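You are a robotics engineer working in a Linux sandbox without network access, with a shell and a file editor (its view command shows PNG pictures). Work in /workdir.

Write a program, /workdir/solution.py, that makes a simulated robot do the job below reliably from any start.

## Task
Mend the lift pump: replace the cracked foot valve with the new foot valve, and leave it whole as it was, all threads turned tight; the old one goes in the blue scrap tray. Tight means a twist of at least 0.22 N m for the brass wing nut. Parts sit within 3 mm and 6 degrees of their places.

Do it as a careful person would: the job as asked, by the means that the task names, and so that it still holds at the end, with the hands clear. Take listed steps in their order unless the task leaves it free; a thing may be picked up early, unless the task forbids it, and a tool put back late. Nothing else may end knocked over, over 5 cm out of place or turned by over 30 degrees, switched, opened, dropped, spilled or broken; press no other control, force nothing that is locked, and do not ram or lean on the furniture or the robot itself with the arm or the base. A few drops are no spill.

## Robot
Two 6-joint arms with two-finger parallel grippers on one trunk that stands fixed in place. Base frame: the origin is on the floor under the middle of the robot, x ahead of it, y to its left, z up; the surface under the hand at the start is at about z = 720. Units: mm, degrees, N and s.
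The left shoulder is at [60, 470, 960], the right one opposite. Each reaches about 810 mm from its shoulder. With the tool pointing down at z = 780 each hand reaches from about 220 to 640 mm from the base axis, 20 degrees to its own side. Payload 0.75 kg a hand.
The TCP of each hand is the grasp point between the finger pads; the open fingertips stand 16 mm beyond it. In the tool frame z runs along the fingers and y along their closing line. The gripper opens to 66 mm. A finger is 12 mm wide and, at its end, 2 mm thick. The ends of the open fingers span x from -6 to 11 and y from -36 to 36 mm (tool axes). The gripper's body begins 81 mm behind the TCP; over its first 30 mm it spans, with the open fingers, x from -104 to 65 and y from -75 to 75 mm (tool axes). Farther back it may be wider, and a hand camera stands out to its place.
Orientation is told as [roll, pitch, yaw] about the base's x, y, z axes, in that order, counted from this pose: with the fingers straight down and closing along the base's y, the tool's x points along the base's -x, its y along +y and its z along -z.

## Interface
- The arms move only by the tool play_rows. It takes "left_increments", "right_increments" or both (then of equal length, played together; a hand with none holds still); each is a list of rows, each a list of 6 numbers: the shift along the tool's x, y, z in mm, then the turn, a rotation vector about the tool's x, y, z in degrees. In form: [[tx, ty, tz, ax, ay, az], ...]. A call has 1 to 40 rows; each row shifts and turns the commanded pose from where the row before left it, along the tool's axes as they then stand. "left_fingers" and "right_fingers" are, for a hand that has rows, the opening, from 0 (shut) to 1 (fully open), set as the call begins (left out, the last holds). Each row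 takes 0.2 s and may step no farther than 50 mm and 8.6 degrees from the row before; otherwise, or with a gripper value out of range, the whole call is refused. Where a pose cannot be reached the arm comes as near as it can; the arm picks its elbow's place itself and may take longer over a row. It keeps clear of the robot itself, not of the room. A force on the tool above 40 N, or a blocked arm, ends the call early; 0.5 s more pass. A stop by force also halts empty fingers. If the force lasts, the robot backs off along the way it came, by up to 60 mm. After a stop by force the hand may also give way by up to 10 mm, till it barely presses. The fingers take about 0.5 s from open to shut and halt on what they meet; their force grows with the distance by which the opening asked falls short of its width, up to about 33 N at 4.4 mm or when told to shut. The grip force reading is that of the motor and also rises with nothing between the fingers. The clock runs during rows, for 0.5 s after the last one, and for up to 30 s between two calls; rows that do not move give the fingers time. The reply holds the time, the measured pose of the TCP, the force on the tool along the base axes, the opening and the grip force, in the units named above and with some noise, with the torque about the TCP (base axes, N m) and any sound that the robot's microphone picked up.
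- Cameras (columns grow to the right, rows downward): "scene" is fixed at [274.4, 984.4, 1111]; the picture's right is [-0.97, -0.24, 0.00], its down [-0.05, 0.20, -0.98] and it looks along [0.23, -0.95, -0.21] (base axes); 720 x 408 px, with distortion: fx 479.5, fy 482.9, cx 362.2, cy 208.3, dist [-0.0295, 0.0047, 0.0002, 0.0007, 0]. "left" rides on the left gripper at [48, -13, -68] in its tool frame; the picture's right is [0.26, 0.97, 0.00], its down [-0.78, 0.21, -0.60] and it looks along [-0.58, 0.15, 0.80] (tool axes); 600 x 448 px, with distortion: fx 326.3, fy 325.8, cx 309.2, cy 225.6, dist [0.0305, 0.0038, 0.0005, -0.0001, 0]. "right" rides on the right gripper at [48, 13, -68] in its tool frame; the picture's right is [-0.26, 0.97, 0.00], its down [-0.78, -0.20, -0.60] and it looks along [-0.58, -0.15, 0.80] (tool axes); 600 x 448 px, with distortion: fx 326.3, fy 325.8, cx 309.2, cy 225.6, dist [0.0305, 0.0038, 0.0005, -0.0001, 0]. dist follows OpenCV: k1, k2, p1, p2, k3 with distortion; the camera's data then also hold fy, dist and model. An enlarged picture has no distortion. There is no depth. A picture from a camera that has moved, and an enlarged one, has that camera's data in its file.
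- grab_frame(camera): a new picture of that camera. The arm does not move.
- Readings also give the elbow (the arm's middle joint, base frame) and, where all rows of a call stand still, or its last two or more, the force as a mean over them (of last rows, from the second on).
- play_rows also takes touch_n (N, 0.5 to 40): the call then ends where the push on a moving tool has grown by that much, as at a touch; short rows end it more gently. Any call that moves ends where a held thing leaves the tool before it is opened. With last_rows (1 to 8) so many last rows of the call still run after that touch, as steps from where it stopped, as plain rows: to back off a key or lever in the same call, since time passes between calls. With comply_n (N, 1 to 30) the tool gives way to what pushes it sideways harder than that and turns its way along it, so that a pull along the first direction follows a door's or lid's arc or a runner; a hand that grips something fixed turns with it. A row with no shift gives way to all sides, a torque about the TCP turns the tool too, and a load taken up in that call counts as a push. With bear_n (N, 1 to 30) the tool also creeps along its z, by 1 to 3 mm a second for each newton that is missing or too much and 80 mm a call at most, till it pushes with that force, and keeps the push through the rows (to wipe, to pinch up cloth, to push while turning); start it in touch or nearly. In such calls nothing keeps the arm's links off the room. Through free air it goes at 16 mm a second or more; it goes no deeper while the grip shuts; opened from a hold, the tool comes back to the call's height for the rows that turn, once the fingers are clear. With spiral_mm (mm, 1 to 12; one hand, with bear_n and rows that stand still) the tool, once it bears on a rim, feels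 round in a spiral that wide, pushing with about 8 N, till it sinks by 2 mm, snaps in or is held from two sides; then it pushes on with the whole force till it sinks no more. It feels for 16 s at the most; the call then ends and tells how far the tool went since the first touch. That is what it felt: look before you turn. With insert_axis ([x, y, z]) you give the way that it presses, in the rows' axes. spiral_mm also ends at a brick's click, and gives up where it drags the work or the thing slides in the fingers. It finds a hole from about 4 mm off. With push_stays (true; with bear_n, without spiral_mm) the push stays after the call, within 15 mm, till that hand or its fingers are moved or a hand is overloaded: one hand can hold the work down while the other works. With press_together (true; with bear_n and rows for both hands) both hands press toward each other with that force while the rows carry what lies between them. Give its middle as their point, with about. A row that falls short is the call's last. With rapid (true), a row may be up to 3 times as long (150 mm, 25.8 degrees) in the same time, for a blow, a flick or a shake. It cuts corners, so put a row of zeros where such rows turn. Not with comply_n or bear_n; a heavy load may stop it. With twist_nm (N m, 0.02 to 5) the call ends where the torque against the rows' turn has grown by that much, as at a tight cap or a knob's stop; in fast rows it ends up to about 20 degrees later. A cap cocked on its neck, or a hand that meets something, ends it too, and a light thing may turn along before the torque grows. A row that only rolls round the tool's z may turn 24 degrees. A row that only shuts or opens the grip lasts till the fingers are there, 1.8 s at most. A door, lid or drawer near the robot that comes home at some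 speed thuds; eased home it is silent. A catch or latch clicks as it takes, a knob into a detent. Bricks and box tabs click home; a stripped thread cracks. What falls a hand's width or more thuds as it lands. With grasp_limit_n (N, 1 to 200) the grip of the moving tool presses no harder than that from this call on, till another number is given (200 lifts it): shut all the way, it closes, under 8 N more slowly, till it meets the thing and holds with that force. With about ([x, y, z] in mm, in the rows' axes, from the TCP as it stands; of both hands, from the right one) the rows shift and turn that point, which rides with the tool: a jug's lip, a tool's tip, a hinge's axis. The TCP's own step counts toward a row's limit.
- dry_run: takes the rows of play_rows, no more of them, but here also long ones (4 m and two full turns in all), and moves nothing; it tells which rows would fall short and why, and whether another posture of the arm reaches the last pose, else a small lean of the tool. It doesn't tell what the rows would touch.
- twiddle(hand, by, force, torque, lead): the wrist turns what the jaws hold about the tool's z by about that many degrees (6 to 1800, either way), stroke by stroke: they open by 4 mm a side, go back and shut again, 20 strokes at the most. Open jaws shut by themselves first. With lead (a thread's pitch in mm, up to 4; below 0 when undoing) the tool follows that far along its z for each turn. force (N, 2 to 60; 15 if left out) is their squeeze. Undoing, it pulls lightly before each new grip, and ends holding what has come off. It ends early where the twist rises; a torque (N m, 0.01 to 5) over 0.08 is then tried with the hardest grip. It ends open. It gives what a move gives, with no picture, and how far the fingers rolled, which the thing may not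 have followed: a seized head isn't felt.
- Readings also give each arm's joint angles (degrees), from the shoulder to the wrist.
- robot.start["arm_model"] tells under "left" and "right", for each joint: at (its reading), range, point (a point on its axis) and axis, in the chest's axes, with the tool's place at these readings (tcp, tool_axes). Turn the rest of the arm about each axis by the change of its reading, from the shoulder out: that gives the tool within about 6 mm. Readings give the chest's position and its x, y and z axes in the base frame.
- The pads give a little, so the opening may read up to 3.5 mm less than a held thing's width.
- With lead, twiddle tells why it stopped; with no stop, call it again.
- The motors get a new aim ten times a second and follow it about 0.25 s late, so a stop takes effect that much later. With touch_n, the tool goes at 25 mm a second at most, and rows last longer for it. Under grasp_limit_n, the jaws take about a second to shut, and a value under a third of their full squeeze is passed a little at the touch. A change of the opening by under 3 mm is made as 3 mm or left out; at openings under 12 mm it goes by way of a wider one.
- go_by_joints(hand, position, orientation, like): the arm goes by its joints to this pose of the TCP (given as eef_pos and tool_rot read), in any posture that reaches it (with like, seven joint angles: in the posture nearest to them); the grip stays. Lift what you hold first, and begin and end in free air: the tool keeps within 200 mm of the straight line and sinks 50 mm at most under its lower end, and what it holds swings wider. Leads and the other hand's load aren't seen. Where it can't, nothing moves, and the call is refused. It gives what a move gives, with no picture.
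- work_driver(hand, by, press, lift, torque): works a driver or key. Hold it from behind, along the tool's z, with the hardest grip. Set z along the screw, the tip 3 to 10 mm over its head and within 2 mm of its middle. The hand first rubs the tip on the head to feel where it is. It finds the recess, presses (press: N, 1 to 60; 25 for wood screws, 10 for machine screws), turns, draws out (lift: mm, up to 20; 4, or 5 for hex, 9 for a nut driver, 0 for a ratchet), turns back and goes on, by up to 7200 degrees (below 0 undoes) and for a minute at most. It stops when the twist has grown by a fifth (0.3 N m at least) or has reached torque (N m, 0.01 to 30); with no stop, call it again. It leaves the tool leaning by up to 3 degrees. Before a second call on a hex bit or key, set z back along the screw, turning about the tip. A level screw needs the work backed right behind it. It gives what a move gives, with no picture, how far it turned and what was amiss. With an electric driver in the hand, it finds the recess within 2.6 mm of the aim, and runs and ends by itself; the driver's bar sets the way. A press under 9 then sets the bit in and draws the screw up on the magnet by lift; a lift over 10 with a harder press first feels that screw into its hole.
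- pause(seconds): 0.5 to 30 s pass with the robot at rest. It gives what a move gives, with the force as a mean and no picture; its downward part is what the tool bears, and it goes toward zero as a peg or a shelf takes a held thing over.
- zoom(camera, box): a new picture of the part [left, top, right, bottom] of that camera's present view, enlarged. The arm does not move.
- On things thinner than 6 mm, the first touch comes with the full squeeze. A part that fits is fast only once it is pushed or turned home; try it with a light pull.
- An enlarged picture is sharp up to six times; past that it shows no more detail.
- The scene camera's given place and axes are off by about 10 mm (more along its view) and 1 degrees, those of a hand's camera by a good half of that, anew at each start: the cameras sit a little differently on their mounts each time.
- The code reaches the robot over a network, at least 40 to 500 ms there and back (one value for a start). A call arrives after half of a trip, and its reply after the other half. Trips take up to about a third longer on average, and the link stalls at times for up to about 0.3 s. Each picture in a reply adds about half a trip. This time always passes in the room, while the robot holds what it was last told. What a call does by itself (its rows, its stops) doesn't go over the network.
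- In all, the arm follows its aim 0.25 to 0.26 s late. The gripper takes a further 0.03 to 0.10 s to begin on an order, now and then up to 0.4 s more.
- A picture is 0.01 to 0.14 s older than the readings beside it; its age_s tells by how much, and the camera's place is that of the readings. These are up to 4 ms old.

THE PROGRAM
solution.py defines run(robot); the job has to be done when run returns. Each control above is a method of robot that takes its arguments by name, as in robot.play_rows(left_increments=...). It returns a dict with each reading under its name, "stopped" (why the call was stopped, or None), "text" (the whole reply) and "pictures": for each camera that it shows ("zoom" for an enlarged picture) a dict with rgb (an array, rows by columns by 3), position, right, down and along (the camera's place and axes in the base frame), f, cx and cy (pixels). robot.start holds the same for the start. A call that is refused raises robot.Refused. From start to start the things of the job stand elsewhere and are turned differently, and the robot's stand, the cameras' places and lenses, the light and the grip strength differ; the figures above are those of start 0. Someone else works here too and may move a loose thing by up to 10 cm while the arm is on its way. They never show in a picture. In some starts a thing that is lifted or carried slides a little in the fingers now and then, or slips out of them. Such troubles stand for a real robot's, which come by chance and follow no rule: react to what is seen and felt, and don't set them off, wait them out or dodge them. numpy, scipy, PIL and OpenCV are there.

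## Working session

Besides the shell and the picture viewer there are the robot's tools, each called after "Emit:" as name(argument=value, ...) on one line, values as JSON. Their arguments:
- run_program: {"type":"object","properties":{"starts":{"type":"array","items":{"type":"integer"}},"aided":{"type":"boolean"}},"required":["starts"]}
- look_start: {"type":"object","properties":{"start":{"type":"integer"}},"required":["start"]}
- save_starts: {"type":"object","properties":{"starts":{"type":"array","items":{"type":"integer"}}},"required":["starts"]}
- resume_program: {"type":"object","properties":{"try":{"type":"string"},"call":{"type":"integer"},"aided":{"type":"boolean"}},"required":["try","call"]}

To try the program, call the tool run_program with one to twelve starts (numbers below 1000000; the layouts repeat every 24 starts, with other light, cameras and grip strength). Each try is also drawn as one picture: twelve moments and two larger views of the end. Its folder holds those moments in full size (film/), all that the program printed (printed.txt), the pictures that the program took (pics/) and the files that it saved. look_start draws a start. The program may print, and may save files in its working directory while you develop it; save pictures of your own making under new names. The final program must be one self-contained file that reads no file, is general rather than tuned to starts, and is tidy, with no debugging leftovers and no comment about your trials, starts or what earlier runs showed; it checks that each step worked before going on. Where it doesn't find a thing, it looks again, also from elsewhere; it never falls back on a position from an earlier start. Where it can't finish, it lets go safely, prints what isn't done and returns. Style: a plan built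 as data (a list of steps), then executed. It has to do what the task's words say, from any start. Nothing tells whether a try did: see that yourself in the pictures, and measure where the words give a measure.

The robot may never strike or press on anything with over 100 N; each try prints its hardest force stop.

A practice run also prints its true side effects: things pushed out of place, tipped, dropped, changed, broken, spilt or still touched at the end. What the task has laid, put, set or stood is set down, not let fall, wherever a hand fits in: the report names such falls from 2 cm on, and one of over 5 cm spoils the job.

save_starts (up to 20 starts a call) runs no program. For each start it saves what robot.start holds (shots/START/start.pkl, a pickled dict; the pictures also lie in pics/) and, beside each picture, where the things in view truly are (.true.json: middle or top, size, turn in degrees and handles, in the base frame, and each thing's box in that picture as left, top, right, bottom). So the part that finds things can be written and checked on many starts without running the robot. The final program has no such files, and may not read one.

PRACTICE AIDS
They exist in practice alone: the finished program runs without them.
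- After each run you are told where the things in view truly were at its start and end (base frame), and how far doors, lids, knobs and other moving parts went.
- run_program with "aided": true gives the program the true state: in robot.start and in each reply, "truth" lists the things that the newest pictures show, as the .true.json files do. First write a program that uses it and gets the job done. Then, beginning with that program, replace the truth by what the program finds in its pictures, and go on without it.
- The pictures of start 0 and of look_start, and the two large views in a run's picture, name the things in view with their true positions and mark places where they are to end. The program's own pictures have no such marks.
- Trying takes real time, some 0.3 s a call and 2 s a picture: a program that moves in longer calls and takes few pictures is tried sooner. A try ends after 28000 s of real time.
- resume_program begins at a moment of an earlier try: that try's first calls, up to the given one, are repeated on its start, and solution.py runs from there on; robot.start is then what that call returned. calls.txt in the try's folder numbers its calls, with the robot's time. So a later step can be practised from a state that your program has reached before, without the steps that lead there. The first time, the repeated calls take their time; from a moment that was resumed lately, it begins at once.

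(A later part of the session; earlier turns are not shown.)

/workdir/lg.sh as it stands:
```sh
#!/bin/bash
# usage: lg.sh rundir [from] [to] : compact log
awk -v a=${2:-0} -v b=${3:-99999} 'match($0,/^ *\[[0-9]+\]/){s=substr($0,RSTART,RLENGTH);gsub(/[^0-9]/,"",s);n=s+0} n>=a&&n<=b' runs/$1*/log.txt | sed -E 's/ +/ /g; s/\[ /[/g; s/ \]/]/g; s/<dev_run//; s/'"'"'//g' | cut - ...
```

```bash
cd /workdir && W=210 ./lg.sh 023 | grep -v "^ head\|^ barrel" | head -330
```

```text
CKPT 11 call 426
===== 11 run the left wing nut down real 0
[427] t=741 bear<relax<regrip<run_down tips [-1.43 51.5 164.96] yaw 37 q6 51 lean 1.2 lag [0.13 -0.76 0.09 0.11 -0.14 -0.08] F [3 0 -4] Tz 0.03 w 17.8
[428] t=743 grip<regrip<run_down tips [-1.55 51.21 164.95] yaw 37 q6 51 lean 1.2 lag [0.11 -0.76 0.1 0.07 -0.15 -0.09] F [3 -1 -1] Tz 0.02 w 48.6
[429] LOOK sight_nut [left nut, head, base] cam [-0.36 -0.52 -0.28 -0.08 -0.01 0.03] {left nut: (103, 78), head: (142, 118), barrel: (0, 0), base: (75, 67)} 1.0s
 left nut [0.1 52.32 158.8 -60.32] tilt [0.04 0.1]
 truth brass wing nut [0. 52.] z [159. 184.] yaw -60.0 tilt 0
[430] t=745 roll<regrip<run_down tips [-1.7 50.89 164.92] yaw 30 q6 44 lean 1.2 lag [0.13 -0.75 0.07 0.09 -0.17 -0.14] F [3 -1 0] Tz 0.05 w 48.6
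[431] t=746 feel<regrip<run_down tips [-0.01 52.26 164.48] yaw 30 q6 44 lean 0.2 lag [-0.2 -1.51 0.74 0.08 -0.61 -0.13] F [13 -4 -1] Tz 0.0 w 48.6
[432] t=748 grip<shut_on<regrip<run_down tips [0.13 52.12 164.46] yaw 30 q6 44 lean 0.3 lag [-0.17 -1.49 0.71 -0.02 -0.53 -0.05] F [11 -3 1] Tz 0.08 w 17.8
[433] t=750 roll<turn<run_down tips [-1.16 52.55 164.03] yaw -150 q6 -136 lean 0.7 lag [-0.2 -1.45 0.54 -0.23 -0.57 -0.44] F [7 -3 0] Tz 0.1 w 17.8
[434] t=751 bear<relax<regrip<run_down tips [-1.29 52.56 164.04] yaw -150 q6 -136 lean 0.7 lag [0.11 -0.82 0.16 0.16 -0.3 0.3] F [-3 2 -1] Tz -0.14 w 17.8
[435] t=752 grip<regrip<run_down tips [-1.75 52.45 164.01] yaw -150 q6 -136 lean 0.9 lag [0.13 -0.82 0.16 0.04 -0.41 0.19] F [-2 0 -2] Tz -0.09 w 48.6
[436] t=755 roll<regrip<run_down tips [0.28 51.05 165.77] yaw 30 q6 44 lean 0.5 lag [0.13 -0.82 0.5 0.1 -0.36 0.72] F [7 -2 1] Tz -0.06 w 48.6
[437] LOOK sight_nut [left nut, head, base] cam [0.13 0.11 0.04 -0.01 0.02 0.02] {left nut: (100, 70), head: (153, 116), barrel: (0, 0), base: (78, 64)} 0.9s
 left nut [0.12 52.14 158.4 120.43] tilt [-0.02 0.02]
 truth brass wing nut [0. 52.] z [159. 184.] yaw 120.0 tilt 0
[438] t=757 feel<regrip<run_down tips [0.72 52.06 163.89] yaw 30 q6 45 lean 0.3 lag [0.44 -0.72 0.58 0.06 -0.24 0.37] F [7 0 1] Tz -0.07 w 48.6
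[439] t=758 grip<shut_on<regrip<run_down tips [0.15 52.3 163.89] yaw 31 q6 45 lean 0.1 lag [0.43 -0.73 0.6 0.09 -0.43 0.2] F [4 0 1] Tz -0.07 w 17.8
[440] t=761 roll<turn<run_down tips [-1.17 52.34 163.34] yaw -149 q6 -134 lean 0.3 lag [0.35 -0.71 0.45 0.04 -0.5 -0.83] F [4 -2 3] Tz 0.12 w 17.8
[441] t=762 bear<relax<regrip<run_down tips [-1.21 52.35 163.45] yaw -149 q6 -135 lean 0.3 lag [0.1 -0.82 0.17 0.17 -0.3 0.53] F [-5 1 -3] Tz -0.15 w 17.8
[442] t=763 grip<regrip<run_down tips [-1.61 52.33 163.41] yaw -149 q6 -135 lean 0.3 lag [0.12 -0.8 0.14 0.11 -0.36 0.44] F [-2 0 -2] Tz -0.1 w 48.6
[443] t=766 roll<regrip<run_down tips [-1.36 51.17 163.84] yaw 32 q6 46 lean 0.3 lag [0.11 -0.83 0.28 0.02 -0.47 0.38] F [-1 1 -2] Tz -0.09 w 48.6
[444] LOOK sight_nut [left nut, head, base] cam [-0.09 -0.08 -0.12 0.03 -0.02 -0.01] {left nut: (101, 75), head: (146, 115), barrel: (0, 0), base: (82, 70)} 1.0s
 left nut [0.1 52.21 157.91 -59.19] tilt [0.02 0.]
 truth brass wing nut [0. 52.] z [158. 183.] yaw -59.0 tilt 0
[445] t=768 feel<regrip<run_down tips [-1.26 51.19 163.24] yaw 31 q6 45 lean 0.3 lag [-0. -0.02 0.09 -0.04 -0.68 -0.51] F [-10 2 0] Tz 0.12 w 48.6
[446] t=769 feel<regrip<run_down tips [-0.43 52.29 162.26] yaw 31 q6 45 lean 0.2 lag [-0.2 -0.16 0.13 -0.03 -0.55 -0.2] F [-10 2 0] Tz 0.11 w 48.6
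[447] t=771 grip<shut_on<regrip<run_down tips [0.1 51.85 162.27] yaw 31 q6 45 lean 0.1 lag [-0.21 -0.16 0.15 -0.07 -0.4 -0.03] F [0 -1 1] Tz 0.09 w 17.8
[448] t=773 roll<turn<run_down tips [-0.8 52.65 161.51] yaw -149 q6 -135 lean 0.4 lag [-0.24 -0.24 0.14 -0.17 -0.56 -0.53] F [-9 -1 0] Tz 0.12 w 17.8
[449] t=774 bear<relax<regrip<run_down tips [-0.87 52.63 161.6] yaw -149 q6 -135 lean 0.5 lag [0.11 -0.82 0.17 0.15 -0.3 0.14] F [-9 1 -4] Tz 0.09 w 17.8
[450] t=776 grip<regrip<run_down tips [-1.93 52.48 161.88] yaw -149 q6 -135 lean 0.6 lag [0.08 -0.79 0.19 0.12 -0.59 0.13] F [-8 3 -2] Tz 0.03 w 48.6
[451] t=778 roll<regrip<run_down tips [-1.18 50.85 162.1] yaw 31 q6 45 lean 0.5 lag [0.1 -0.79 0.23 -0.02 -0.43 0.57] F [-1 0 -1] Tz -0.11 w 48.6
[452] LOOK sight_nut [left nut, head, base] cam [-0.06 0.06 0.15 -0.02 -0.01 -0.01] {left nut: (102, 73), head: (146, 110), barrel: (0, 0), base: (87, 72)} 1.0s
 left nut [0.05 52.1 157.4 120.81] tilt [-0.02 0.01]
 truth brass wing nut [0. 52.] z [157. 182.] yaw 121.0 tilt 0
[453] t=781 grip<shut_on<regrip<run_down tips [-1.98 50.72 162.08] yaw 32 q6 46 lean 0.8 lag [0.1 -0.78 0.22 -0.14 -0.65 0.17] F [5 -1 0] Tz -0.13 w 17.8
[454] t=784 roll<turn<run_down tips [0.73 53.92 161.84] yaw -147 q6 -133 lean 0.4 lag [0.3 -0.77 0.15 0.16 0.07 -0.84] F [-2 0 0] Tz 0.1 w 17.8
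[455] t=785 bear<relax<regrip<run_down tips [0.83 53.8 161.85] yaw -147 q6 -133 lean 0.5 lag [0.1 -0.81 0.15 0.15 -0.22 0.14] F [-4 1 0] Tz -0.12 w 17.8
[456] t=787 grip<regrip<run_down tips [0.09 53.83 161.75] yaw -147 q6 -133 lean 0.4 lag [0.09 -0.82 0.14 0.14 -0.4 0.13] F [-6 1 -2] Tz 0.01 w 48.6
[457] t=789 roll<regrip<run_down tips [-0.04 52.29 162.03] yaw 32 q6 46 lean 0.5 lag [0.1 -0.82 0.19 -0.06 -0.56 0.58] F [-5 2 -2] Tz -0.04 w 48.6
[458] LOOK sight_nut [left nut, head, base] cam [0.04 0.1 -0.03 0. 0.01 0.01] {left nut: (104, 78), head: (146, 111), barrel: (0, 0), base: (82, 70)} 0.9s
 left nut [0.06 52.1 156.79 -57.9] tilt [-0. -0.01]
 truth brass wing nut [0. 52.] z [157. 182.] yaw -58.0 tilt 0
[459] t=792 grip<shut_on<regrip<run_down tips [0.02 51.97 162.02] yaw 32 q6 46 lean 0.5 lag [0.09 -0.84 0.21 -0.14 -0.53 0.18] F [-2 -1 1] Tz -0.01 w 17.8
[460] t=794 roll<turn<run_down tips [-1.28 52.43 161.59] yaw -147 q6 -133 lean 0.8 lag [0.03 -0.86 0.16 -0.14 -0.67 -0.74] F [2 -1 1] Tz 0.13 w 17.8
[461] t=795 bear<relax<regrip<run_down tips [-1.26 52.42 161.56] yaw -147 q6 -133 lean 0.8 lag [0.1 -0.82 0.16 0.17 -0.26 0.14] F [-4 2 0] Tz -0.11 w 17.8
[462] t=797 grip<regrip<run_down tips [-1.93 52.45 161.64] yaw -147 q6 -133 lean 0.9 lag [0.1 -0.82 0.18 0.14 -0.46 0.13] F [-5 1 -2] Tz 0.03 w 48.6
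[463] t=799 roll<regrip<run_down tips [-0.07 50.93 162.11] yaw 33 q6 47 lean 0.6 lag [0.09 -0.81 0.25 0.08 -0.13 0.61] F [10 -3 0] Tz -0.08 w 48.6
[464] LOOK sight_nut [left nut, head, base] cam [-0.15 0.02 -0.02 0.02 0. -0.] {left nut: (105, 75), head: (155, 119), barrel: (0, 0), base: (82, 69)} 0.9s
 left nut [-0. 52.18 156.24 123.42] tilt [-0.03 0.04]
 truth brass wing nut [0. 52.] z [156. 181.] yaw 123.0 tilt 0
[465] t=802 grip<shut_on<regrip<run_down tips [-0.21 51.73 161.8] yaw 33 q6 47 lean 0.7 lag [0.19 -0.8 0.16 0.08 -0.14 0.21] F [5 -2 0] Tz -0.11 w 17.8
[466] t=804 roll<turn<run_down tips [-0.86 52.8 161.58] yaw -146 q6 -132 lean 0.8 lag [0.2 -0.87 0.24 0.04 -0.25 -0.52] F [-1 0 -1] Tz 0.09 w 17.8
[467] t=805 bear<relax<regrip<run_down tips [-0.86 52.8 161.58] yaw -146 q6 -132 lean 0.8 lag [0.1 -0.81 0.14 0.17 -0.24 0.14] F [-4 3 0] Tz -0.1 w 17.8
[468] t=807 grip<regrip<run_down tips [-1.6 52.6 161.54] yaw -146 q6 -132 lean 1.0 lag [0.1 -0.8 0.11 0.07 -0.38 -0.09] F [-5 2 -3] Tz -0.1 w 48.6
[469] t=809 roll<regrip<run_down tips [-2.01 51.63 161.81] yaw 34 q6 48 lean 1.1 lag [0.12 -0.78 0.12 -0.02 -0.67 0.45] F [-6 2 -3] Tz -0.08 w 48.6
[470] LOOK sight_nut [left nut, head, base] cam [0.08 0.11 0.03 0. 0.02 0.02] {left nut: (98, 69), head: (142, 107), barrel: (0, 0), base: (89, 76)} 0.9s
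 left nut [0.04 52.08 155.65 -56.33] tilt [-0.04 0.02]
 truth brass wing nut [0. 52.] z [156. 181.] yaw -57.0 tilt 0
[471] t=811 feel<regrip<run_down tips [0.85 50.64 161.37] yaw 34 q6 48 lean 0.4 lag [0.47 -1.64 0.97 -0.36 -0.55 0.08] F [14 -3 0] Tz -0.01 w 48.6
[472] t=813 grip<shut_on<regrip<run_down tips [0.37 52.27 161.13] yaw 34 q6 48 lean 0.1 lag [0.47 -1.65 0.95 0.04 -0.74 0.08] F [14 -2 0] Tz 0.05 w 17.8
[473] t=815 roll<turn<run_down tips [-1.14 52.41 160.6] yaw -145 q6 -131 lean 0.4 lag [0.38 -1.33 0.28 0.02 -0.17 -0.64] F [14 -3 0] Tz 0.1 w 17.8
[474] t=816 bear<relax<regrip<run_down tips [-1.12 52.39 160.61] yaw -146 q6 -131 lean 0.4 lag [0.12 -0.8 0.13 0.14 -0.23 0.21] F [-4 1 0] Tz -0.13 w 17.8
[475] t=818 grip<regrip<run_down tips [-1.47 52.41 160.6] yaw -145 q6 -131 lean 0.4 lag [0.11 -0.81 0.14 0.14 -0.33 -0.09] F [-2 1 -2] Tz -0.09 w 48.6
[476] t=820 roll<regrip<run_down tips [-1.61 50.58 160.46] yaw 34 q6 48 lean 0.4 lag [0.12 -0.82 0.14 -0.21 -0.42 0.73] F [-2 0 -1] Tz -0.06 w 48.6
[477] LOOK sight_nut [left nut, head, base] cam [0.12 -0.01 -0.07 -0.01 -0. 0.01] {left nut: (103, 74), head: (146, 110), barrel: (0, 0), base: (92, 81)} 0.9s
 left nut [0.06 52.1 154.99 123.7] tilt [-0.01 0.04]
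 truth brass wing nut [0. 52.] z [155. 180.] yaw 123.0 tilt 0
[478] t=822 feel<regrip<run_down tips [0.08 50.53 161.65] yaw 34 q6 48 lean 0.3 lag [0.03 -0.11 -0. -0.19 -0.6 -0.12] F [-13 4 -1] Tz 0.04 w 48.6
[479] t=824 grip<shut_on<regrip<run_down tips [0.19 52.25 161.68] yaw 34 q6 48 lean 0.1 lag [0.11 -0.14 0.06 0.08 -0.77 -0.12] F [-12 3 0] Tz 0.02 w 17.8
[480] t=826 roll<turn<run_down tips [-0.83 52.29 160.96] yaw -145 q6 -131 lean 0.4 lag [0.07 -0.26 0.15 -0.03 -0.97 -0.62] F [-16 4 0] Tz 0.11 w 17.8
[481] t=827 bear<relax<regrip<run_down tips [-0.91 52.43 160.95] yaw -146 q6 -131 lean 0.4 lag [0.13 -0.8 0.12 0.13 -0.25 0.18] F [-5 1 -2] Tz -0.13 w 17.8
[482] t=828 grip<regrip<run_down tips [-1.57 52.36 160.77] yaw -145 q6 -131 lean 0.5 lag [0.11 -0.82 0.13 0.13 -0.42 0.11] F [-6 1 -2] Tz -0.01 w 48.6
[483] t=831 roll<regrip<run_down tips [-1.48 51.59 160.77] yaw 34 q6 48 lean 0.7 lag [0.11 -0.83 0.14 0.07 -0.49 0.35] F [-4 1 -2] Tz -0.05 w 48.6
[484] LOOK sight_nut [left nut, head, base] cam [-0.1 -0.06 0.07 -0.02 -0.02 0.] {left nut: (101, 79), head: (144, 104), barrel: (0, 0), base: (88, 78)} 1.0s
 left nut [0.01 52.14 154.36 -57.67] tilt [-0.02 0.02]
 truth brass wing nut [0. 52.] z [154. 179.] yaw -58.0 tilt 0
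[485] t=833 grip<shut_on<regrip<run_down tips [-1.06 51. 161.06] yaw 34 q6 49 lean 0.5 lag [0.06 -0.8 0.17 0.07 -0.42 0.03] F [1 0 0] Tz 0.0 w 17.8
[486] t=836 roll<turn<run_down tips [0.04 53.25 160.48] yaw -145 q6 -131 lean 0.3 lag [0.23 -0.85 0.14 0.17 -0.04 -0.65] F [0 1 0] Tz 0.12 w 17.8
[487] t=838 bear<relax<regrip<run_down tips [0.04 53.26 160.48] yaw -145 q6 -131 lean 0.3 lag [0.11 -0.81 0.14 0.16 -0.24 0.3] F [-1 1 0] Tz -0.11 w 17.8
[488] t=839 grip<regrip<run_down tips [-0.16 53.15 160.46] yaw -145 q6 -131 lean 0.4 lag [0.1 -0.8 0.12 0.13 -0.27 0.2] F [-2 1 -1] Tz -0.09 w 48.6
[489] t=842 roll<regrip<run_down tips [-0.15 51.75 160.84] yaw 33 q6 47 lean 0.5 lag [0.1 -0.81 0.2 -0.05 -0.47 0.75] F [-2 1 -1] Tz -0.1 w 48.6
[490] LOOK sight_nut [left nut, head, base] cam [0.09 -0.16 0.07 0.01 0. 0.] {left nut: (100, 77), head: (141, 107), barrel: (0, 0), base: (87, 78)} 0.9s
 left nut [0.03 52.05 153.8 122.6] tilt [0.01 -0.02]
 truth brass wing nut [0. 52.] z [154. 179.] yaw 122.0 tilt 0
[491] t=844 grip<shut_on<regrip<run_down tips [-0.2 51.79 160.77] yaw 33 q6 47 lean 0.5 lag [0.14 -0.8 0.21 -0.14 -0.47 0.37] F [-8 3 1] Tz -0.12 w 17.8
[492] t=847 roll<turn<run_down tips [-0.78 52.45 160.26] yaw -146 q6 -132 lean 0.5 lag [0.05 -0.8 0.11 0.02 -0.39 -0.47] F [0 0 0] Tz 0.13 w 17.8
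[493] t=848 bear<relax<regrip<run_down tips [-0.78 52.44 160.27] yaw -146 q6 -132 lean 0.5 lag [0.1 -0.81 0.14 0.17 -0.24 0.14] F [-4 2 0] Tz -0.13 w 17.8
[494] t=849 grip<regrip<run_down tips [-1.53 52.54 160.25] yaw -146 q6 -132 lean 0.7 lag [0.12 -0.8 0.13 0.11 -0.43 0.14] F [-6 2 -2] Tz -0.02 w 48.6
[495] t=852 roll<regrip<run_down tips [-1.35 51.4 160.73] yaw 33 q6 47 lean 0.7 lag [0.12 -0.8 0.21 0. -0.55 0.71] F [-3 1 -2] Tz -0.08 w 48.6
[496] LOOK sight_nut [left nut, head, base] cam [0.02 0.11 -0.1 0.01 0.03 0.01] {left nut: (103, 82), head: (148, 113), barrel: (0, 0), base: (86, 79)} 1.0s
 left nut [0. 52.02 153.04 -57.2] tilt [-0.02 0.01]
 truth brass wing nut [0. 52.] z [153. 178.] yaw -57.0 tilt 0
[497] t=854 feel<regrip<run_down tips [1.32 51.95 158.78] yaw 33 q6 47 lean 0.2 lag [0.16 -1.67 1.03 -0.02 -0.58 -0.4] F [15 -3 0] Tz 0.1 w 48.6
[498] t=855 grip<shut_on<regrip<run_down tips [0.7 52.48 158.23] yaw 33 q6 47 lean 0.2 lag [0.16 -1.52 0.65 0.08 -0.32 -0.2] F [14 -4 0] Tz 0.09 w 17.8
[499] t=858 roll<turn<run_down tips [-1.46 51.97 157.34] yaw -147 q6 -132 lean 0.3 lag [0.03 -1.47 0.4 -0.05 -0.42 -0.8] F [12 -4 0] Tz 0.1 w 17.8
[500] t=859 bear<relax<regrip<run_down tips [-1.53 51.97 157.4] yaw -147 q6 -133 lean 0.3 lag [0.11 -0.77 0.09 0.16 -0.21 0.3] F [-4 2 0] Tz -0.13 w 17.8
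[501] t=860 grip<regrip<run_down tips [-1.55 51.97 157.39] yaw -147 q6 -132 lean 0.4 lag [0.11 -0.78 0.1 0.14 -0.22 0.11] F [-2 1 0] Tz -0.08 w 48.6
[502] t=862 roll<regrip<run_down tips [-1.3 50.57 159.42] yaw 33 q6 48 lean 0.3 lag [0.11 -0.77 0.49 -0.03 -0.69 0.52] F [-6 2 -1] Tz -0.12 w 48.6
[503] LOOK sight_nut [left nut, head, base] cam [-0.01 -0.07 0.05 -0.01 -0.02 -0.02] {left nut: (100, 78), head: (146, 110), barrel: (0, 0), base: (94, 84)} 0.9s
 left nut [0.03 52.04 152.49 122.33] tilt [-0.01 -0.01]
 truth brass wing nut [0. 52.] z [153. 178.] yaw 123.0 tilt 0
[504] t=865 feel<regrip<run_down tips [0.4 51.25 158.13] yaw 32 q6 47 lean 0.1 lag [0.05 -0.08 0.75 0.02 -0.44 -0.17] F [-2 -1 2] Tz 0.09 w 48.6
[505] t=866 grip<shut_on<regrip<run_down tips [-0.98 51.57 156.37] yaw 32 q6 46 lean 0.3 lag [0.06 -0.25 0.7 -0.05 -0.69 0.04] F [2 -1 4] Tz 0.02 w 17.8
[506] t=868 roll<turn<run_down tips [-1.48 52.44 156.19] yaw -36 q6 -22 lean 0.3 lag [0.07 -0.25 0.67 0.13 -0.72 -0.64] F [0 0 2] Tz 0.06 w 17.8
[507] t=869 bear<relax<back_off<run_down tips [-1.48 52.45 156.18] yaw -37 q6 -22 lean 0.3 lag [0.11 -0.81 0.14 0.15 -0.24 0.27] F [-1 1 -2] Tz 0.05 w 17.8
[508] t=870 grip<back_off<run_down tips [-1.97 52.54 156.09] yaw -37 q6 -22 lean 0.4 lag [0.14 -0.83 0.16 0.09 -0.4 0.12] F [-2 0 -2] Tz -0.1 w 48.6
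[509] t=872 move<back_off<run_down tips [-2.91 52.4 189.62] yaw -36 q6 -22 lean 0.6 lag [0.12 -1.45 -0.58 0.02 -0.03 -0.01] F [1 0 -5] Tz 0.03 w 48.6
CKPT 12 call 509
===== 12 start the right wing nut real 144
[510] t=879 move<travel<close_in tips [-134.61 -116.02 54.07] yaw -148 q6 -108 lean 0.5 lag [0.3 0.27 0.38 0.32 -0.14 -0.03] F [2 -1 3] Tz -0.02 w 48.6
[511] LOOK sight [right nut] cam [0.54 0.47 -0.1 0.09 -0.11 -0.03] {right nut: (86, 59), base: (0, 0)} 0.1s
 right nut [-135.75 -115.52 0. 123.11] tilt [0. 0.]
 truth brass wing nut [-134. -114.] z [0. 25.] yaw 122.0 tilt 0
[512] t=882 settle<adjust<close_in tips [-133.38 -114.55 27.73] yaw -147 q6 -107 lean 0.2 lag [-0.02 0.15 0.56 0.18 -0.2 0.35] F [2 -1 2] Tz 0.01 w 48.6
[513] t=884 settle<adjust<close_in tips [-135.72 -114.39 26.83] yaw -147 q6 -107 lean 0.2 lag [-0.02 0.18 0.43 0.39 -0.23 0.3] F [0 0 3] Tz -0.02 w 48.6
[514] LOOK sight [right nut] cam [-0.01 -0.04 0.08 0.02 0.01 0.] {right nut: (97, 55), base: (0, 0)} 0.1s
 right nut [-136. -115.29 0. 122.73] tilt [0. 0.]
 truth brass wing nut [-134. -114.] z [0. 25.] yaw 122.0 tilt 0
[515] t=886 feel<close_in<take tips [-135. -115.58 5.55] yaw -147 q6 -108 lean 0.1 lag [0.04 0.16 -0.38 0.54 -0.29 -0.53] F [-7 6 3] Tz 0.05 w 48.6
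< truncated lines 122-215 >
...] Tz -0.06 w 48.6
[585] LOOK sight_nut [right nut, head, barrel, base] cam [-0.02 -0.19 -0.12 -0.02 0. 0.01] {right nut: (107, 99), head: (138, 129), barrel: (43, 39), base: (155, 145)} 1.1s
 right nut [0.08 -51.92 154.13 -162.68] tilt [-0.01 0.02]
 truth brass wing nut [0. -52.] z [154. 179.] yaw -162.0 tilt 0
[586] t=1007 feel<regrip<tighten tips [0.15 -51.03 161.17] yaw 107 q6 132 lean 0.3 lag [0.41 0.01 -0.35 -0.04 -0. 0.4] F [-11 6 0] Tz -0.05 w 48.6
[587] t=1009 grip<shut_on<regrip<tighten tips [-0.33 -50.63 160.47] yaw 107 q6 133 lean 0.1 lag [0.38 -0.19 -0.12 0.07 -0.36 0.29] F [-8 5 0] Tz -0.11 w 17.8
[588] t=1011 roll<turn<tighten tips [-0.4 -53.22 160.27] yaw -72 q6 -46 lean 0.5 lag [0.19 -0.5 0.41 -0. -0.33 -0.81] F [-11 5 0] Tz 0.1 w 17.8
[589] t=1012 bear<relax<regrip<tighten tips [-0.51 -53.21 160.26] yaw -72 q6 -47 lean 0.5 lag [-0.03 -1.13 0.53 0.13 -0.42 0.09] F [-8 4 -3] Tz -0.12 w 17.8
[590] t=1014 grip<regrip<tighten tips [-1.53 -52.33 160.38] yaw -72 q6 -47 lean 0.1 lag [-0.04 -1.15 0.59 0.24 -0.83 0.08] F [-9 5 -2] Tz 0.02 w 48.6
[591] t=1016 roll<regrip<tighten tips [1.14 -53.61 160.28] yaw 108 q6 133 lean 0.4 lag [-0.03 -1.12 0.52 0.14 -0.23 0.47] F [6 -2 0] Tz -0.09 w 48.6
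[592] LOOK sight_nut [right nut, head, barrel, base] cam [-0.04 -0.09 0.1 -0.03 0.01 0.02] {right nut: (98, 84), head: (124, 117), barrel: (43, 39), base: (159, 149)} 1.3s
 right nut [0.06 -52. 153.48 18.86] tilt [-0.04 -0.06]
 truth brass wing nut [0. -52.] z [153. 178.] yaw 19.0 tilt 0
[593] t=1019 feel<regrip<tighten tips [-1.85 -51.75 153.64] yaw 109 q6 134 lean 0.4 lag [-0.07 -1.22 0.28 0.08 0.04 0.32] F [13 -5 0] Tz -0.11 w 48.6
[594] t=1020 feel<regrip<tighten tips [0.03 -52.74 161.05] yaw 109 q6 134 lean 0.1 lag [-0.09 -1.19 0.64 0.1 -0.81 0.1] F [-8 4 -3] Tz -0.1 w 48.6
[595] t=1021 grip<shut_on<regrip<tighten tips [0.82 -53.75 160.86] yaw 109 q6 134 lean 0.3 lag [-0.13 -1.19 0.61 0.07 -0.47 -0.08] F [12 -5 3] Tz -0.09 w 17.8
[596] t=1026 roll<turn<tighten tips [-1.55 -50.11 160.26] yaw -70 q6 -45 lean 0.1 lag [0.07 -1.08 0.29 0.24 -0.87 -0.79] F [8 -4 4] Tz 0.14 w 17.8
[597] t=1027 bear<relax<regrip<tighten tips [-1.6 -50.04 160.29] yaw -70 q6 -45 lean 0.1 lag [-0.01 -1.06 0.4 0.1 -0.3 0.06] F [1 0 1] Tz 0.08 w 17.8
[598] t=1029 grip<regrip<tighten tips [-2.45 -49.22 160.67] yaw -70 q6 -45 lean 0.3 lag [-0.02 -1.05 0.46 0.22 -0.67 0.08] F [-8 4 -3] Tz 0.04 w 48.6
[599] t=1031 roll<regrip<tighten tips [0.43 -50.74 160.48] yaw 109 q6 134 lean 0.2 lag [-0.03 -1.05 0.42 0.12 -0.01 0.67] F [9 -4 1] Tz -0.1 w 48.6
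[600] LOOK sight_nut [right nut, head, barrel, base] cam [0.08 0.01 0.05 -0.03 -0. -0.01] {right nut: (105, 94), head: (124, 116), barrel: (43, 37), base: (158, 146)} 1.2s
 right nut [0.13 -51.98 152.78 -159.57] tilt [-0.01 -0.05]
 truth brass wing nut [0. -52.] z [153. 178.] yaw -159.0 tilt 0
[601] t=1034 feel<regrip<tighten tips [0.33 -52.36 158.43] yaw 111 q6 136 lean 0.3 lag [0.03 -0.19 0.75 0.04 -0.27 0.16] F [4 -1 3] Tz -0.09 w 48.6
[602] t=1035 grip<shut_on<regrip<tighten tips [-0.23 -52.31 157.92] yaw 111 q6 136 lean 0.1 lag [0.01 -0.27 0.79 0.03 -0.42 -0.05] F [-9 5 1] Tz 0.05 w 17.8
[603] t=1039 roll<turn<tighten tips [-0.76 -51.9 157.24] yaw -69 q6 -43 lean 0.5 lag [0.06 -0.34 0.79 0.02 -0.39 -0.66] F [-9 4 1] Tz 0.1 w 17.8
[604] t=1040 bear<relax<regrip<tighten tips [-0.76 -51.86 157.24] yaw -69 q6 -43 lean 0.5 lag [-0.04 -1.13 0.54 0.18 -0.41 0.05] F [-8 3 -4] Tz -0.09 w 17.8
[605] t=1042 grip<regrip<tighten tips [-0.82 -52.22 157.23] yaw -69 q6 -43 lean 0.6 lag [-0.05 -1.11 0.5 0.1 -0.35 -0.02] F [5 -3 -1] Tz 0.06 w 48.6
[606] t=1044 roll<regrip<tighten tips [0.88 -51.82 157.37] yaw 111 q6 136 lean 0.3 lag [-0.06 -1.09 0.49 0.32 -0.17 0.49] F [1 0 -1] Tz -0.05 w 48.6
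[607] LOOK sight_nut [right nut, head, barrel, base] cam [0.04 -0.16 -0.06 0. 0.01 -0.02] {right nut: (103, 96), head: (122, 111), barrel: (40, 37), base: (167, 156)} 1.2s
 right nut [0.11 -51.93 152.1 21.1] tilt [0.06 0.]
 truth brass wing nut [0. -52.] z [152. 177.] yaw 22.0 tilt 0
[608] t=1047 grip<shut_on<regrip<tighten tips [0.15 -52.74 156.76] yaw 111 q6 136 lean 0.3 lag [-0.08 -1.06 0.31 0.11 -0.08 0.09] F [-2 0 -1] Tz -0.07 w 17.8
 [609] play_rows: stopped in row 16 (left hand): the torque grew by the amount asked; the commanded pose is now the measured one
[609] t=1053 roll<turn<tighten tips [-1.97 -51.36 156.65] yaw -36 q6 -11 lean 0.3 lag [0. 0. 0. 0. 0. 0.] F [6 -4 2] Tz -0.12 w 16.8 stopped in row 16 (left hand): the torque grew by the amount asked; the comma
[610] t=1054 roll<turn<is_tight<tighten tips [-2.04 -51.22 156.65] yaw -39 q6 -14 lean 0.2 lag [-0.02 0.01 -0.01 0.06 -0.02 -1.31] F [-5 3 -1] Tz 0.44 w 16.8
[611] t=1055 roll<turn<is_tight<tighten tips [-2.04 -51.1 156.65] yaw -43 q6 -18 lean 0.2 lag [-0.01 0.01 -0.02 0.06 -0.02 -1.5] F [-9 3 0] Tz 0.48 w 16.8
[612] t=1056 roll<turn<is_tight<tighten tips [-1.95 -51.06 156.66] yaw -47 q6 -22 lean 0.2 lag [0. 0.01 -0.01 0.05 -0.01 -1.53] F [1 -1 0] Tz 0.58 w 17.1
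[613] t=1057 roll<turn<is_tight<tighten tips [-1.93 -51.04 156.67] yaw -51 q6 -25 lean 0.2 lag [-0.01 0.01 -0.01 0.07 -0. -1.9] F [-7 2 0] Tz 0.62 w 17.1
[614] t=1058 roll<turn<is_tight<tighten tips [-1.72 -51.12 156.65] yaw -54 q6 -29 lean 0.3 lag [0. 0.01 -0.02 0.05 0.07 -2.03] F [1 -2 0] Tz 0.7 w 17.1
[615] t=1058 roll<turn<is_tight<tighten tips [-1.71 -51.19 156.66] yaw -58 q6 -33 lean 0.3 lag [-0.01 0.01 -0.02 0.05 0.08 -2.03] F [2 -1 0] Tz 0.73 w 17.5
[616] t=1059 roll<turn<is_tight<tighten tips [-1.62 -51.14 156.66] yaw -62 q6 -37 lean 0.3 lag [-0.01 0. -0.01 0.07 0.09 -2.33] F [0 -1 0] Tz 0.82 w 17.5
[617] t=1060 bear<relax<back_off<tighten tips [-1.45 -51.19 156.68] yaw -62 q6 -36 lean 0.4 lag [-0.02 -1.05 0.39 0.1 -0.22 -0.64] F [11 -6 0] Tz 0.2 w 17.1
[618] t=1062 grip<back_off<tighten tips [-1.34 -51.07 156.69] yaw -62 q6 -36 lean 0.4 lag [-0.02 -1.05 0.4 0.17 -0.22 -0.64] F [14 -6 -1] Tz 0.08 w 49.3
[619] t=1064 move<back_off<tighten tips [-1.91 -51.08 195.2] yaw -62 q6 -36 lean 0.8 lag [0.02 -1.14 -0.42 -0.06 -0.04 0.] F [0 0 -5] Tz -0.11 w 49.3
[620] LOOK sight_nut [right nut, head, base] cam [0.66 0.75 -0.34 0.14 0.04 -0.18] {right nut: (83, 59), head: (124, 104), barrel: (0, 0), base: (83, 75)} 0.7s
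 right nut [-0.04 -52.02 151.96 -120.47] tilt [-0.02 -0.02]
 truth brass wing nut [0. -52.] z [152. 177.] yaw -120.0 tilt 0
CKPT 14 call 620
===== 14 screw the left wing nut tight real 382
[621] t=1073 move<travel<close_in tips [-0.85 52.11 206.61] yaw 144 q6 159 lean 0.6 lag [-0.18 -0.8 0.06 -0.22 -0. 0.08] F [9 -3 -1] Tz -0.08 w 49.3
[622] LOOK sight_nut [left nut, head, barrel, base] cam [-0.58 -0.18 0.2 0.04 0.06 0.02] {left nut: (78, 69), head: (146, 124), barrel: (32, 22), base: (76, 68)} 0.8s
 left nut [-0.03 52.14 152.25 54.53] tilt [-0.04 0.01]
 truth brass wing nut [0. 52.] z [152. 177.] yaw 54.0 tilt 0
[623] t=1077 settle<adjust<close_in tips [-1.21 49.35 179.98] yaw 144 q6 159 lean 0.8 lag [0.4 0.6 0.04 -0.59 0.05 -0.05] F [2 -1 2] Tz 0.08 w 49.3
[624] t=1080 settle<adjust<close_in tips [-0.63 53.1 180.43] yaw 145 q6 159 lean 0.4 lag [0.4 1.07 -0.59 -0.26 0.5 -0.43] F [3 0 4] Tz 0.05 w 49.3
[625] LOOK sight_nut [left nut, head, barrel, base] cam [-0.14 -0.25 -0.03 -0.01 -0.01 0.] {left nut: (91, 77), head: (153, 118), barrel: (30, 23), base: (87, 70)} 1.1s
 left nut [-0.01 52.09 152.25 54.28] tilt [-0.04 -0.01]
 truth brass wing nut [0. 52.] z [152. 177.] yaw 54.0 tilt 0
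[626] t=1083 feel<close_in<tighten tips [0.76 50.99 158.35] yaw 144 q6 159 lean 0.1 lag [0.35 0.88 -0.07 -0.4 0.18 -0.21] F [2 0 4] Tz 0.07 w 49.3
[627] t=1084 bear<relax<regrip<tighten tips [0.45 50.92 158.63] yaw 144 q6 159 lean 0.2 lag [0.08 0.17 -0.74 -0.49 0.26 -0.01] F [-8 3 -3] Tz 0.02 w 49.3
[628] t=1085 grip<regrip<tighten tips [0.45 50.92 158.63] yaw 144 q6 159 lean 0.2 lag [0.08 0.17 -0.74 -0.49 0.26 -0.01] F [-8 1 -4] Tz 0.06 w 49.3
[629] LOOK sight_nut [left nut, head, base] cam [0.14 -0.23 -0.05 -0.05 0.01 -0.01] {left nut: (102, 84), head: (161, 119), barrel: (10, 7), base: (100, 83)} 1.3s
 left nut [0.02 52.13 152.12 54.1] tilt [-0.03 0.01]
 truth brass wing nut [0. 52.] z [152. 177.] yaw 54.0 tilt 0
[630] t=1088 grip<shut_on<regrip<tighten tips [1.04 51.62 158.66] yaw 144 q6 159 lean 0.1 lag [0.16 0.21 -0.8 -0.4 0.4 0.01] F [-5 1 0] Tz 0.03 w 17.8
 [631] play_rows: stopped in row 10 (left hand): the torque grew by the amount asked; the commanded pose is now the measured one
[631] t=1093 roll<turn<tighten tips [-1.18 50.65 158.65] yaw 51 q6 65 lean 0.4 lag [0. 0. 0. 0. 0. 0.] F [3 0 1] Tz -0.14 w 16.8 stopped in row 10 (left hand): the torque grew by the amount asked; the commanded
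[632] t=1094 roll<turn<is_tight<tighten tips [-1.31 50.42 158.64] yaw 48 q6 63 lean 0.4 lag [0.01 0. -0.01 -0.1 -0. -1.49] F [-3 1 0] Tz 0.44 w 16.8
[633] t=1095 roll<turn<is_tight<tighten tips [-1.46 50.54 158.7] yaw 44 q6 59 lean 0.5 lag [0.08 0.01 -0.02 -0.23 -0.03 -1.33] F [-5 1 1] Tz 0.43 w 16.8
[634] t=1096 roll<turn<is_tight<tighten tips [-1.63 50.65 158.72] yaw 40 q6 55 lean 0.5 lag [0.08 0. 0. -0.23 -0.1 -1.59] F [-10 2 0] Tz 0.55 w 16.8
[635] t=1097 roll<turn<is_tight<tighten tips [-1.69 50.65 158.7] yaw 37 q6 51 lean 0.6 lag [0.11 0. 0. -0.32 -0.1 -1.81] F [-7 0 0] Tz 0.52 w 16.8
[636] t=1098 roll<turn<is_tight<tighten tips [-1.8 50.78 158.71] yaw 33 q6 47 lean 0.6 lag [0.09 0.01 -0.01 -0.24 -0.11 -1.69] F [-9 2 -1] Tz 0.59 w 16.8
[637] t=1099 roll<turn<is_tight<tighten tips [-1.73 50.92 158.69] yaw 29 q6 43 lean 0.6 lag [0.1 -0.05 0.1 -0.23 -0.22 -1.93] F [-9 0 0] Tz 0.59 w 17.1
[638] t=1100 roll<turn<is_tight<tighten tips [-1.61 51.05 158.59] yaw 25 q6 39 lean 0.6 lag [0.13 -0.05 0.07 -0.26 -0.14 -1.81] F [4 -1 2] Tz 0.61 w 17.1
[639] t=1100 roll<turn<is_tight<tighten tips [-1.69 51.2 158.6] yaw 21 q6 35 lean 0.6 lag [0.14 -0.07 0.1 -0.24 -0.21 -1.92] F [-3 0 0] Tz 0.61 w 17.1
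[640] t=1101 roll<turn<is_tight<tighten tips [-1.73 51.2 158.59] yaw 17 q6 31 lean 0.7 lag [0.16 -0.07 0.1 -0.31 -0.21 -2.] F [4 -2 2] Tz 0.66 w 17.1
[641] t=1102 roll<turn<is_tight<tighten tips [-1.75 51.34 158.59] yaw 13 q6 28 lean 0.6 lag [0.15 -0.06 0.1 -0.27 -0.21 -2.21] F [-3 -2 -1] Tz 0.71 w 17.5
[642] t=1103 roll<turn<is_tight<tighten tips [-1.93 51.77 158.5] yaw 9 q6 24 lean 0.6 lag [0.18 -0.05 0.06 -0.23 -0.23 -2.2] F [0 -1 2] Tz 0.72 w 17.5
[643] t=1104 roll<turn<is_tight<tighten tips [-1.93 51.79 158.5] yaw 5 q6 19 lean 0.6 lag [0.18 -0.05 0.06 -0.24 -0.22 -2.2] F [4 -1 2] Tz 0.79 w 17.5
[644] t=1105 roll<turn<is_tight<tighten tips [-1.95 51.93 158.41] yaw 1 q6 15 lean 0.6 lag [0.18 -0.06 0.05 -0.22 -0.22 -1.9] F [6 -2 1] Tz 0.83 w 17.5
[645] t=1106 bear<relax<back_off<tighten tips [-2.07 52.06 158.59] yaw 2 q6 16 lean 0.9 lag [0.08 0.06 -0.57 -0.4 0.12 -0.75] F [-14 3 0] Tz 0.26 w 17.5
[646] t=1108 grip<back_off<tighten tips [-2.92 51.71 158.58] yaw 2 q6 16 lean 1.1 lag [0.03 0.06 -0.57 -0.45 -0.08 -0.8] F [-4 1 -1] Tz 0.01 w 49.3
[647] t=1110 move<back_off<tighten tips [-0.94 52.59 191.74] yaw 2 q6 16 lean 1.3 lag [0.08 -1.15 -0.42 -0.08 0.16 -0.2] F [0 -1 -5] Tz -0.1 w 49.3
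[648] LOOK sight_nut [left nut, head, base] cam [-0.1 0.59 -0.06 0.05 0.01 -0.02] {left nut: (83, 66), head: (155, 124), barrel: (0, 0), base: (88, 79)} 1.1s
 left nut [0.05 52.11 152.01 -56.39] tilt [0.02 0.01]
 truth brass wing nut [0. 52.] z [152. 177.] yaw -56.0 tilt 0
CKPT 15 call 648
===== 15 try the right wing nut again real 460
[649] t=1114 move<travel<close_in tips [1.89 -51.12 204.19] yaw -30 q6 -5 lean 0.9 lag [0.26 -0.28 0.8 0.26 -0.67 -0.79] F [-15 7 -4] Tz 0.08 w 49.3
[650] LOOK sight_nut [right nut, head, base] cam [0.08 -0.03 0.32 -0.02 -0.01 0.06] {right nut: (80, 71), head: (168, 154), barrel: (0, 0), base: (78, 70)} 1.0s
 right nut [0.11 -51.88 151.99 -118.56] tilt [0.02 0.03]
 truth brass wing nut [0. -52.] z [152. 177.] yaw -119.0 tilt 0
[651] t=1118 settle<adjust<close_in tips [1.31 -50.9 178.1] yaw -28 q6 -3 lean 0.7 lag [0.2 -0.02 1.12 0.4 -0.47 -0.97] F [-4 2 1] Tz 0.11 w 49.3
[652] LOOK sight_nut [right nut, head, base] cam [0.13 -0.24 0.18 -0.05 0. 0.03] {right nut: (95, 75), head: (186, 171), barrel: (0, 0), base: (94, 85)} 1.3s
 right nut [0.06 -51.85 151.95 -118.96] tilt [-0.01 0.07]
 truth brass wing nut [0. -52.] z [152. 177.] yaw -119.0 tilt 0
[653] t=1122 settle<adjust<close_in tips [0.62 -50.5 178.61] yaw -29 q6 -4 lean 0.2 lag [0.28 0.16 0.74 0.54 -0.16 -1.07] F [3 -2 4] Tz 0.1 w 49.3
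[654] t=1125 settle<adjust<close_in tips [0.67 -52.05 180.88] yaw -29 q6 -4 lean 0.2 lag [0.3 0.19 1.07 0.46 -0.35 -0.92] F [3 -2 3] Tz 0.07 w 49.3
[655] t=1126 feel<close_in<tighten tips [-1.02 -52.89 157.02] yaw -29 q6 -4 lean 0.4 lag [0.25 0.07 1.25 0.2 -0.67 -0.25] F [2 -1 3] Tz -0.08 w 49.3
[656] t=1127 bear<relax<regrip<tighten tips [-4.24 -51.52 154.85] yaw -29 q6 -4 lean 1.2 lag [0.01 -0.54 0.1 0.19 -0.55 -0.59] F [-4 2 -2] Tz 0.01 w 49.3
[657] t=1129 grip<regrip<tighten tips [-4.24 -51.61 154.85] yaw -29 q6 -4 lean 1.2 lag [0. -0.54 0.11 0.18 -0.55 -0.63] F [-4 2 -3] Tz 0.02 w 49.3
[658] LOOK sight_nut [right nut, head, base] cam [0.18 -0.16 0.04 0. -0.02 -0.02] {right nut: (103, 74), head: (185, 158), barrel: (3, 3), base: (126, 113)} 1.5s
 right nut [-0.03 -51.89 151.81 -119.41] tilt [-0.04 0.03]
 truth brass wing nut [0. -52.] z [152. 177.] yaw -119.0 tilt 0
[659] t=1132 feel<regrip<tighten tips [-0.4 -50.8 155.65] yaw -29 q6 -4 lean 0.2 lag [0.01 -1.34 -0.03 0.33 -0.43 -1.04] F [0 1 -4] Tz 0.07 w 49.3
[660] t=1133 grip<shut_on<regrip<tighten tips [-0.56 -51.7 155.74] yaw -29 q6 -4 lean 0.1 lag [-0.04 -1.36 0.01 0.22 -0.41 -0.92] F [-1 0 0] Tz 0.15 w 17.8
 [661] play_rows: stopped in row 6 (left hand): the torque grew by the amount asked; the commanded pose is now the measured one
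[661] t=1135 roll<turn<tighten tips [-0.21 -52.21 156.15] yaw -63 q6 -38 lean 0.1 lag [0. 0. 0. 0. 0. 0.] F [-8 4 0] Tz -0.08 w 17.5 stopped in row 6 (left hand): the torque grew by the amount asked; the comman
[662] t=1136 roll<turn<is_tight<tighten tips [-0.28 -52.37 156.12] yaw -65 q6 -40 lean 0.2 lag [0.01 0.02 -0.04 -0.06 0.04 -1.66] F [-6 2 0] Tz 0.5 w 17.5
[663] t=1137 roll<turn<is_tight<tighten tips [-0.2 -53.27 156.1] yaw -68 q6 -43 lean 0.2 lag [-0.07 -0.03 0.04 -0.07 0.08 -2.49] F [1 -2 1] Tz 0.89 w 18.2
[664] t=1138 bear<relax<back_off<tighten tips [-0.2 -53.27 156.01] yaw -68 q6 -43 lean 0.2 lag [-0.04 -0.55 0.53 0.34 -0.12 -0.84] F [5 -2 0] Tz 0.22 w 17.8
[665] t=1139 grip<back_off<tighten tips [-1.5 -54.15 154.64] yaw -68 q6 -43 lean 0.6 lag [-0.03 -0.56 0.3 -0.03 -0.05 -0.82] F [14 -7 2] Tz 0.06 w 49.0
[666] t=1141 move<back_off<tighten tips [-4.66 -53.63 187.17] yaw -68 q6 -43 lean 1.2 lag [-0.01 -1.03 -0.68 0.03 -0.06 -0.6] F [0 0 -5] Tz 0.01 w 49.0
[667] LOOK sight_nut [right nut, head, base] cam [0.15 0.53 -0.51 0.02 -0.06 -0.05] {right nut: (87, 63), head: (118, 107), barrel: (0, 0), base: (101, 98)} 0.9s
 right nut [0. -51.93 151.96 -120.04] tilt [-0.01 0.02]
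```

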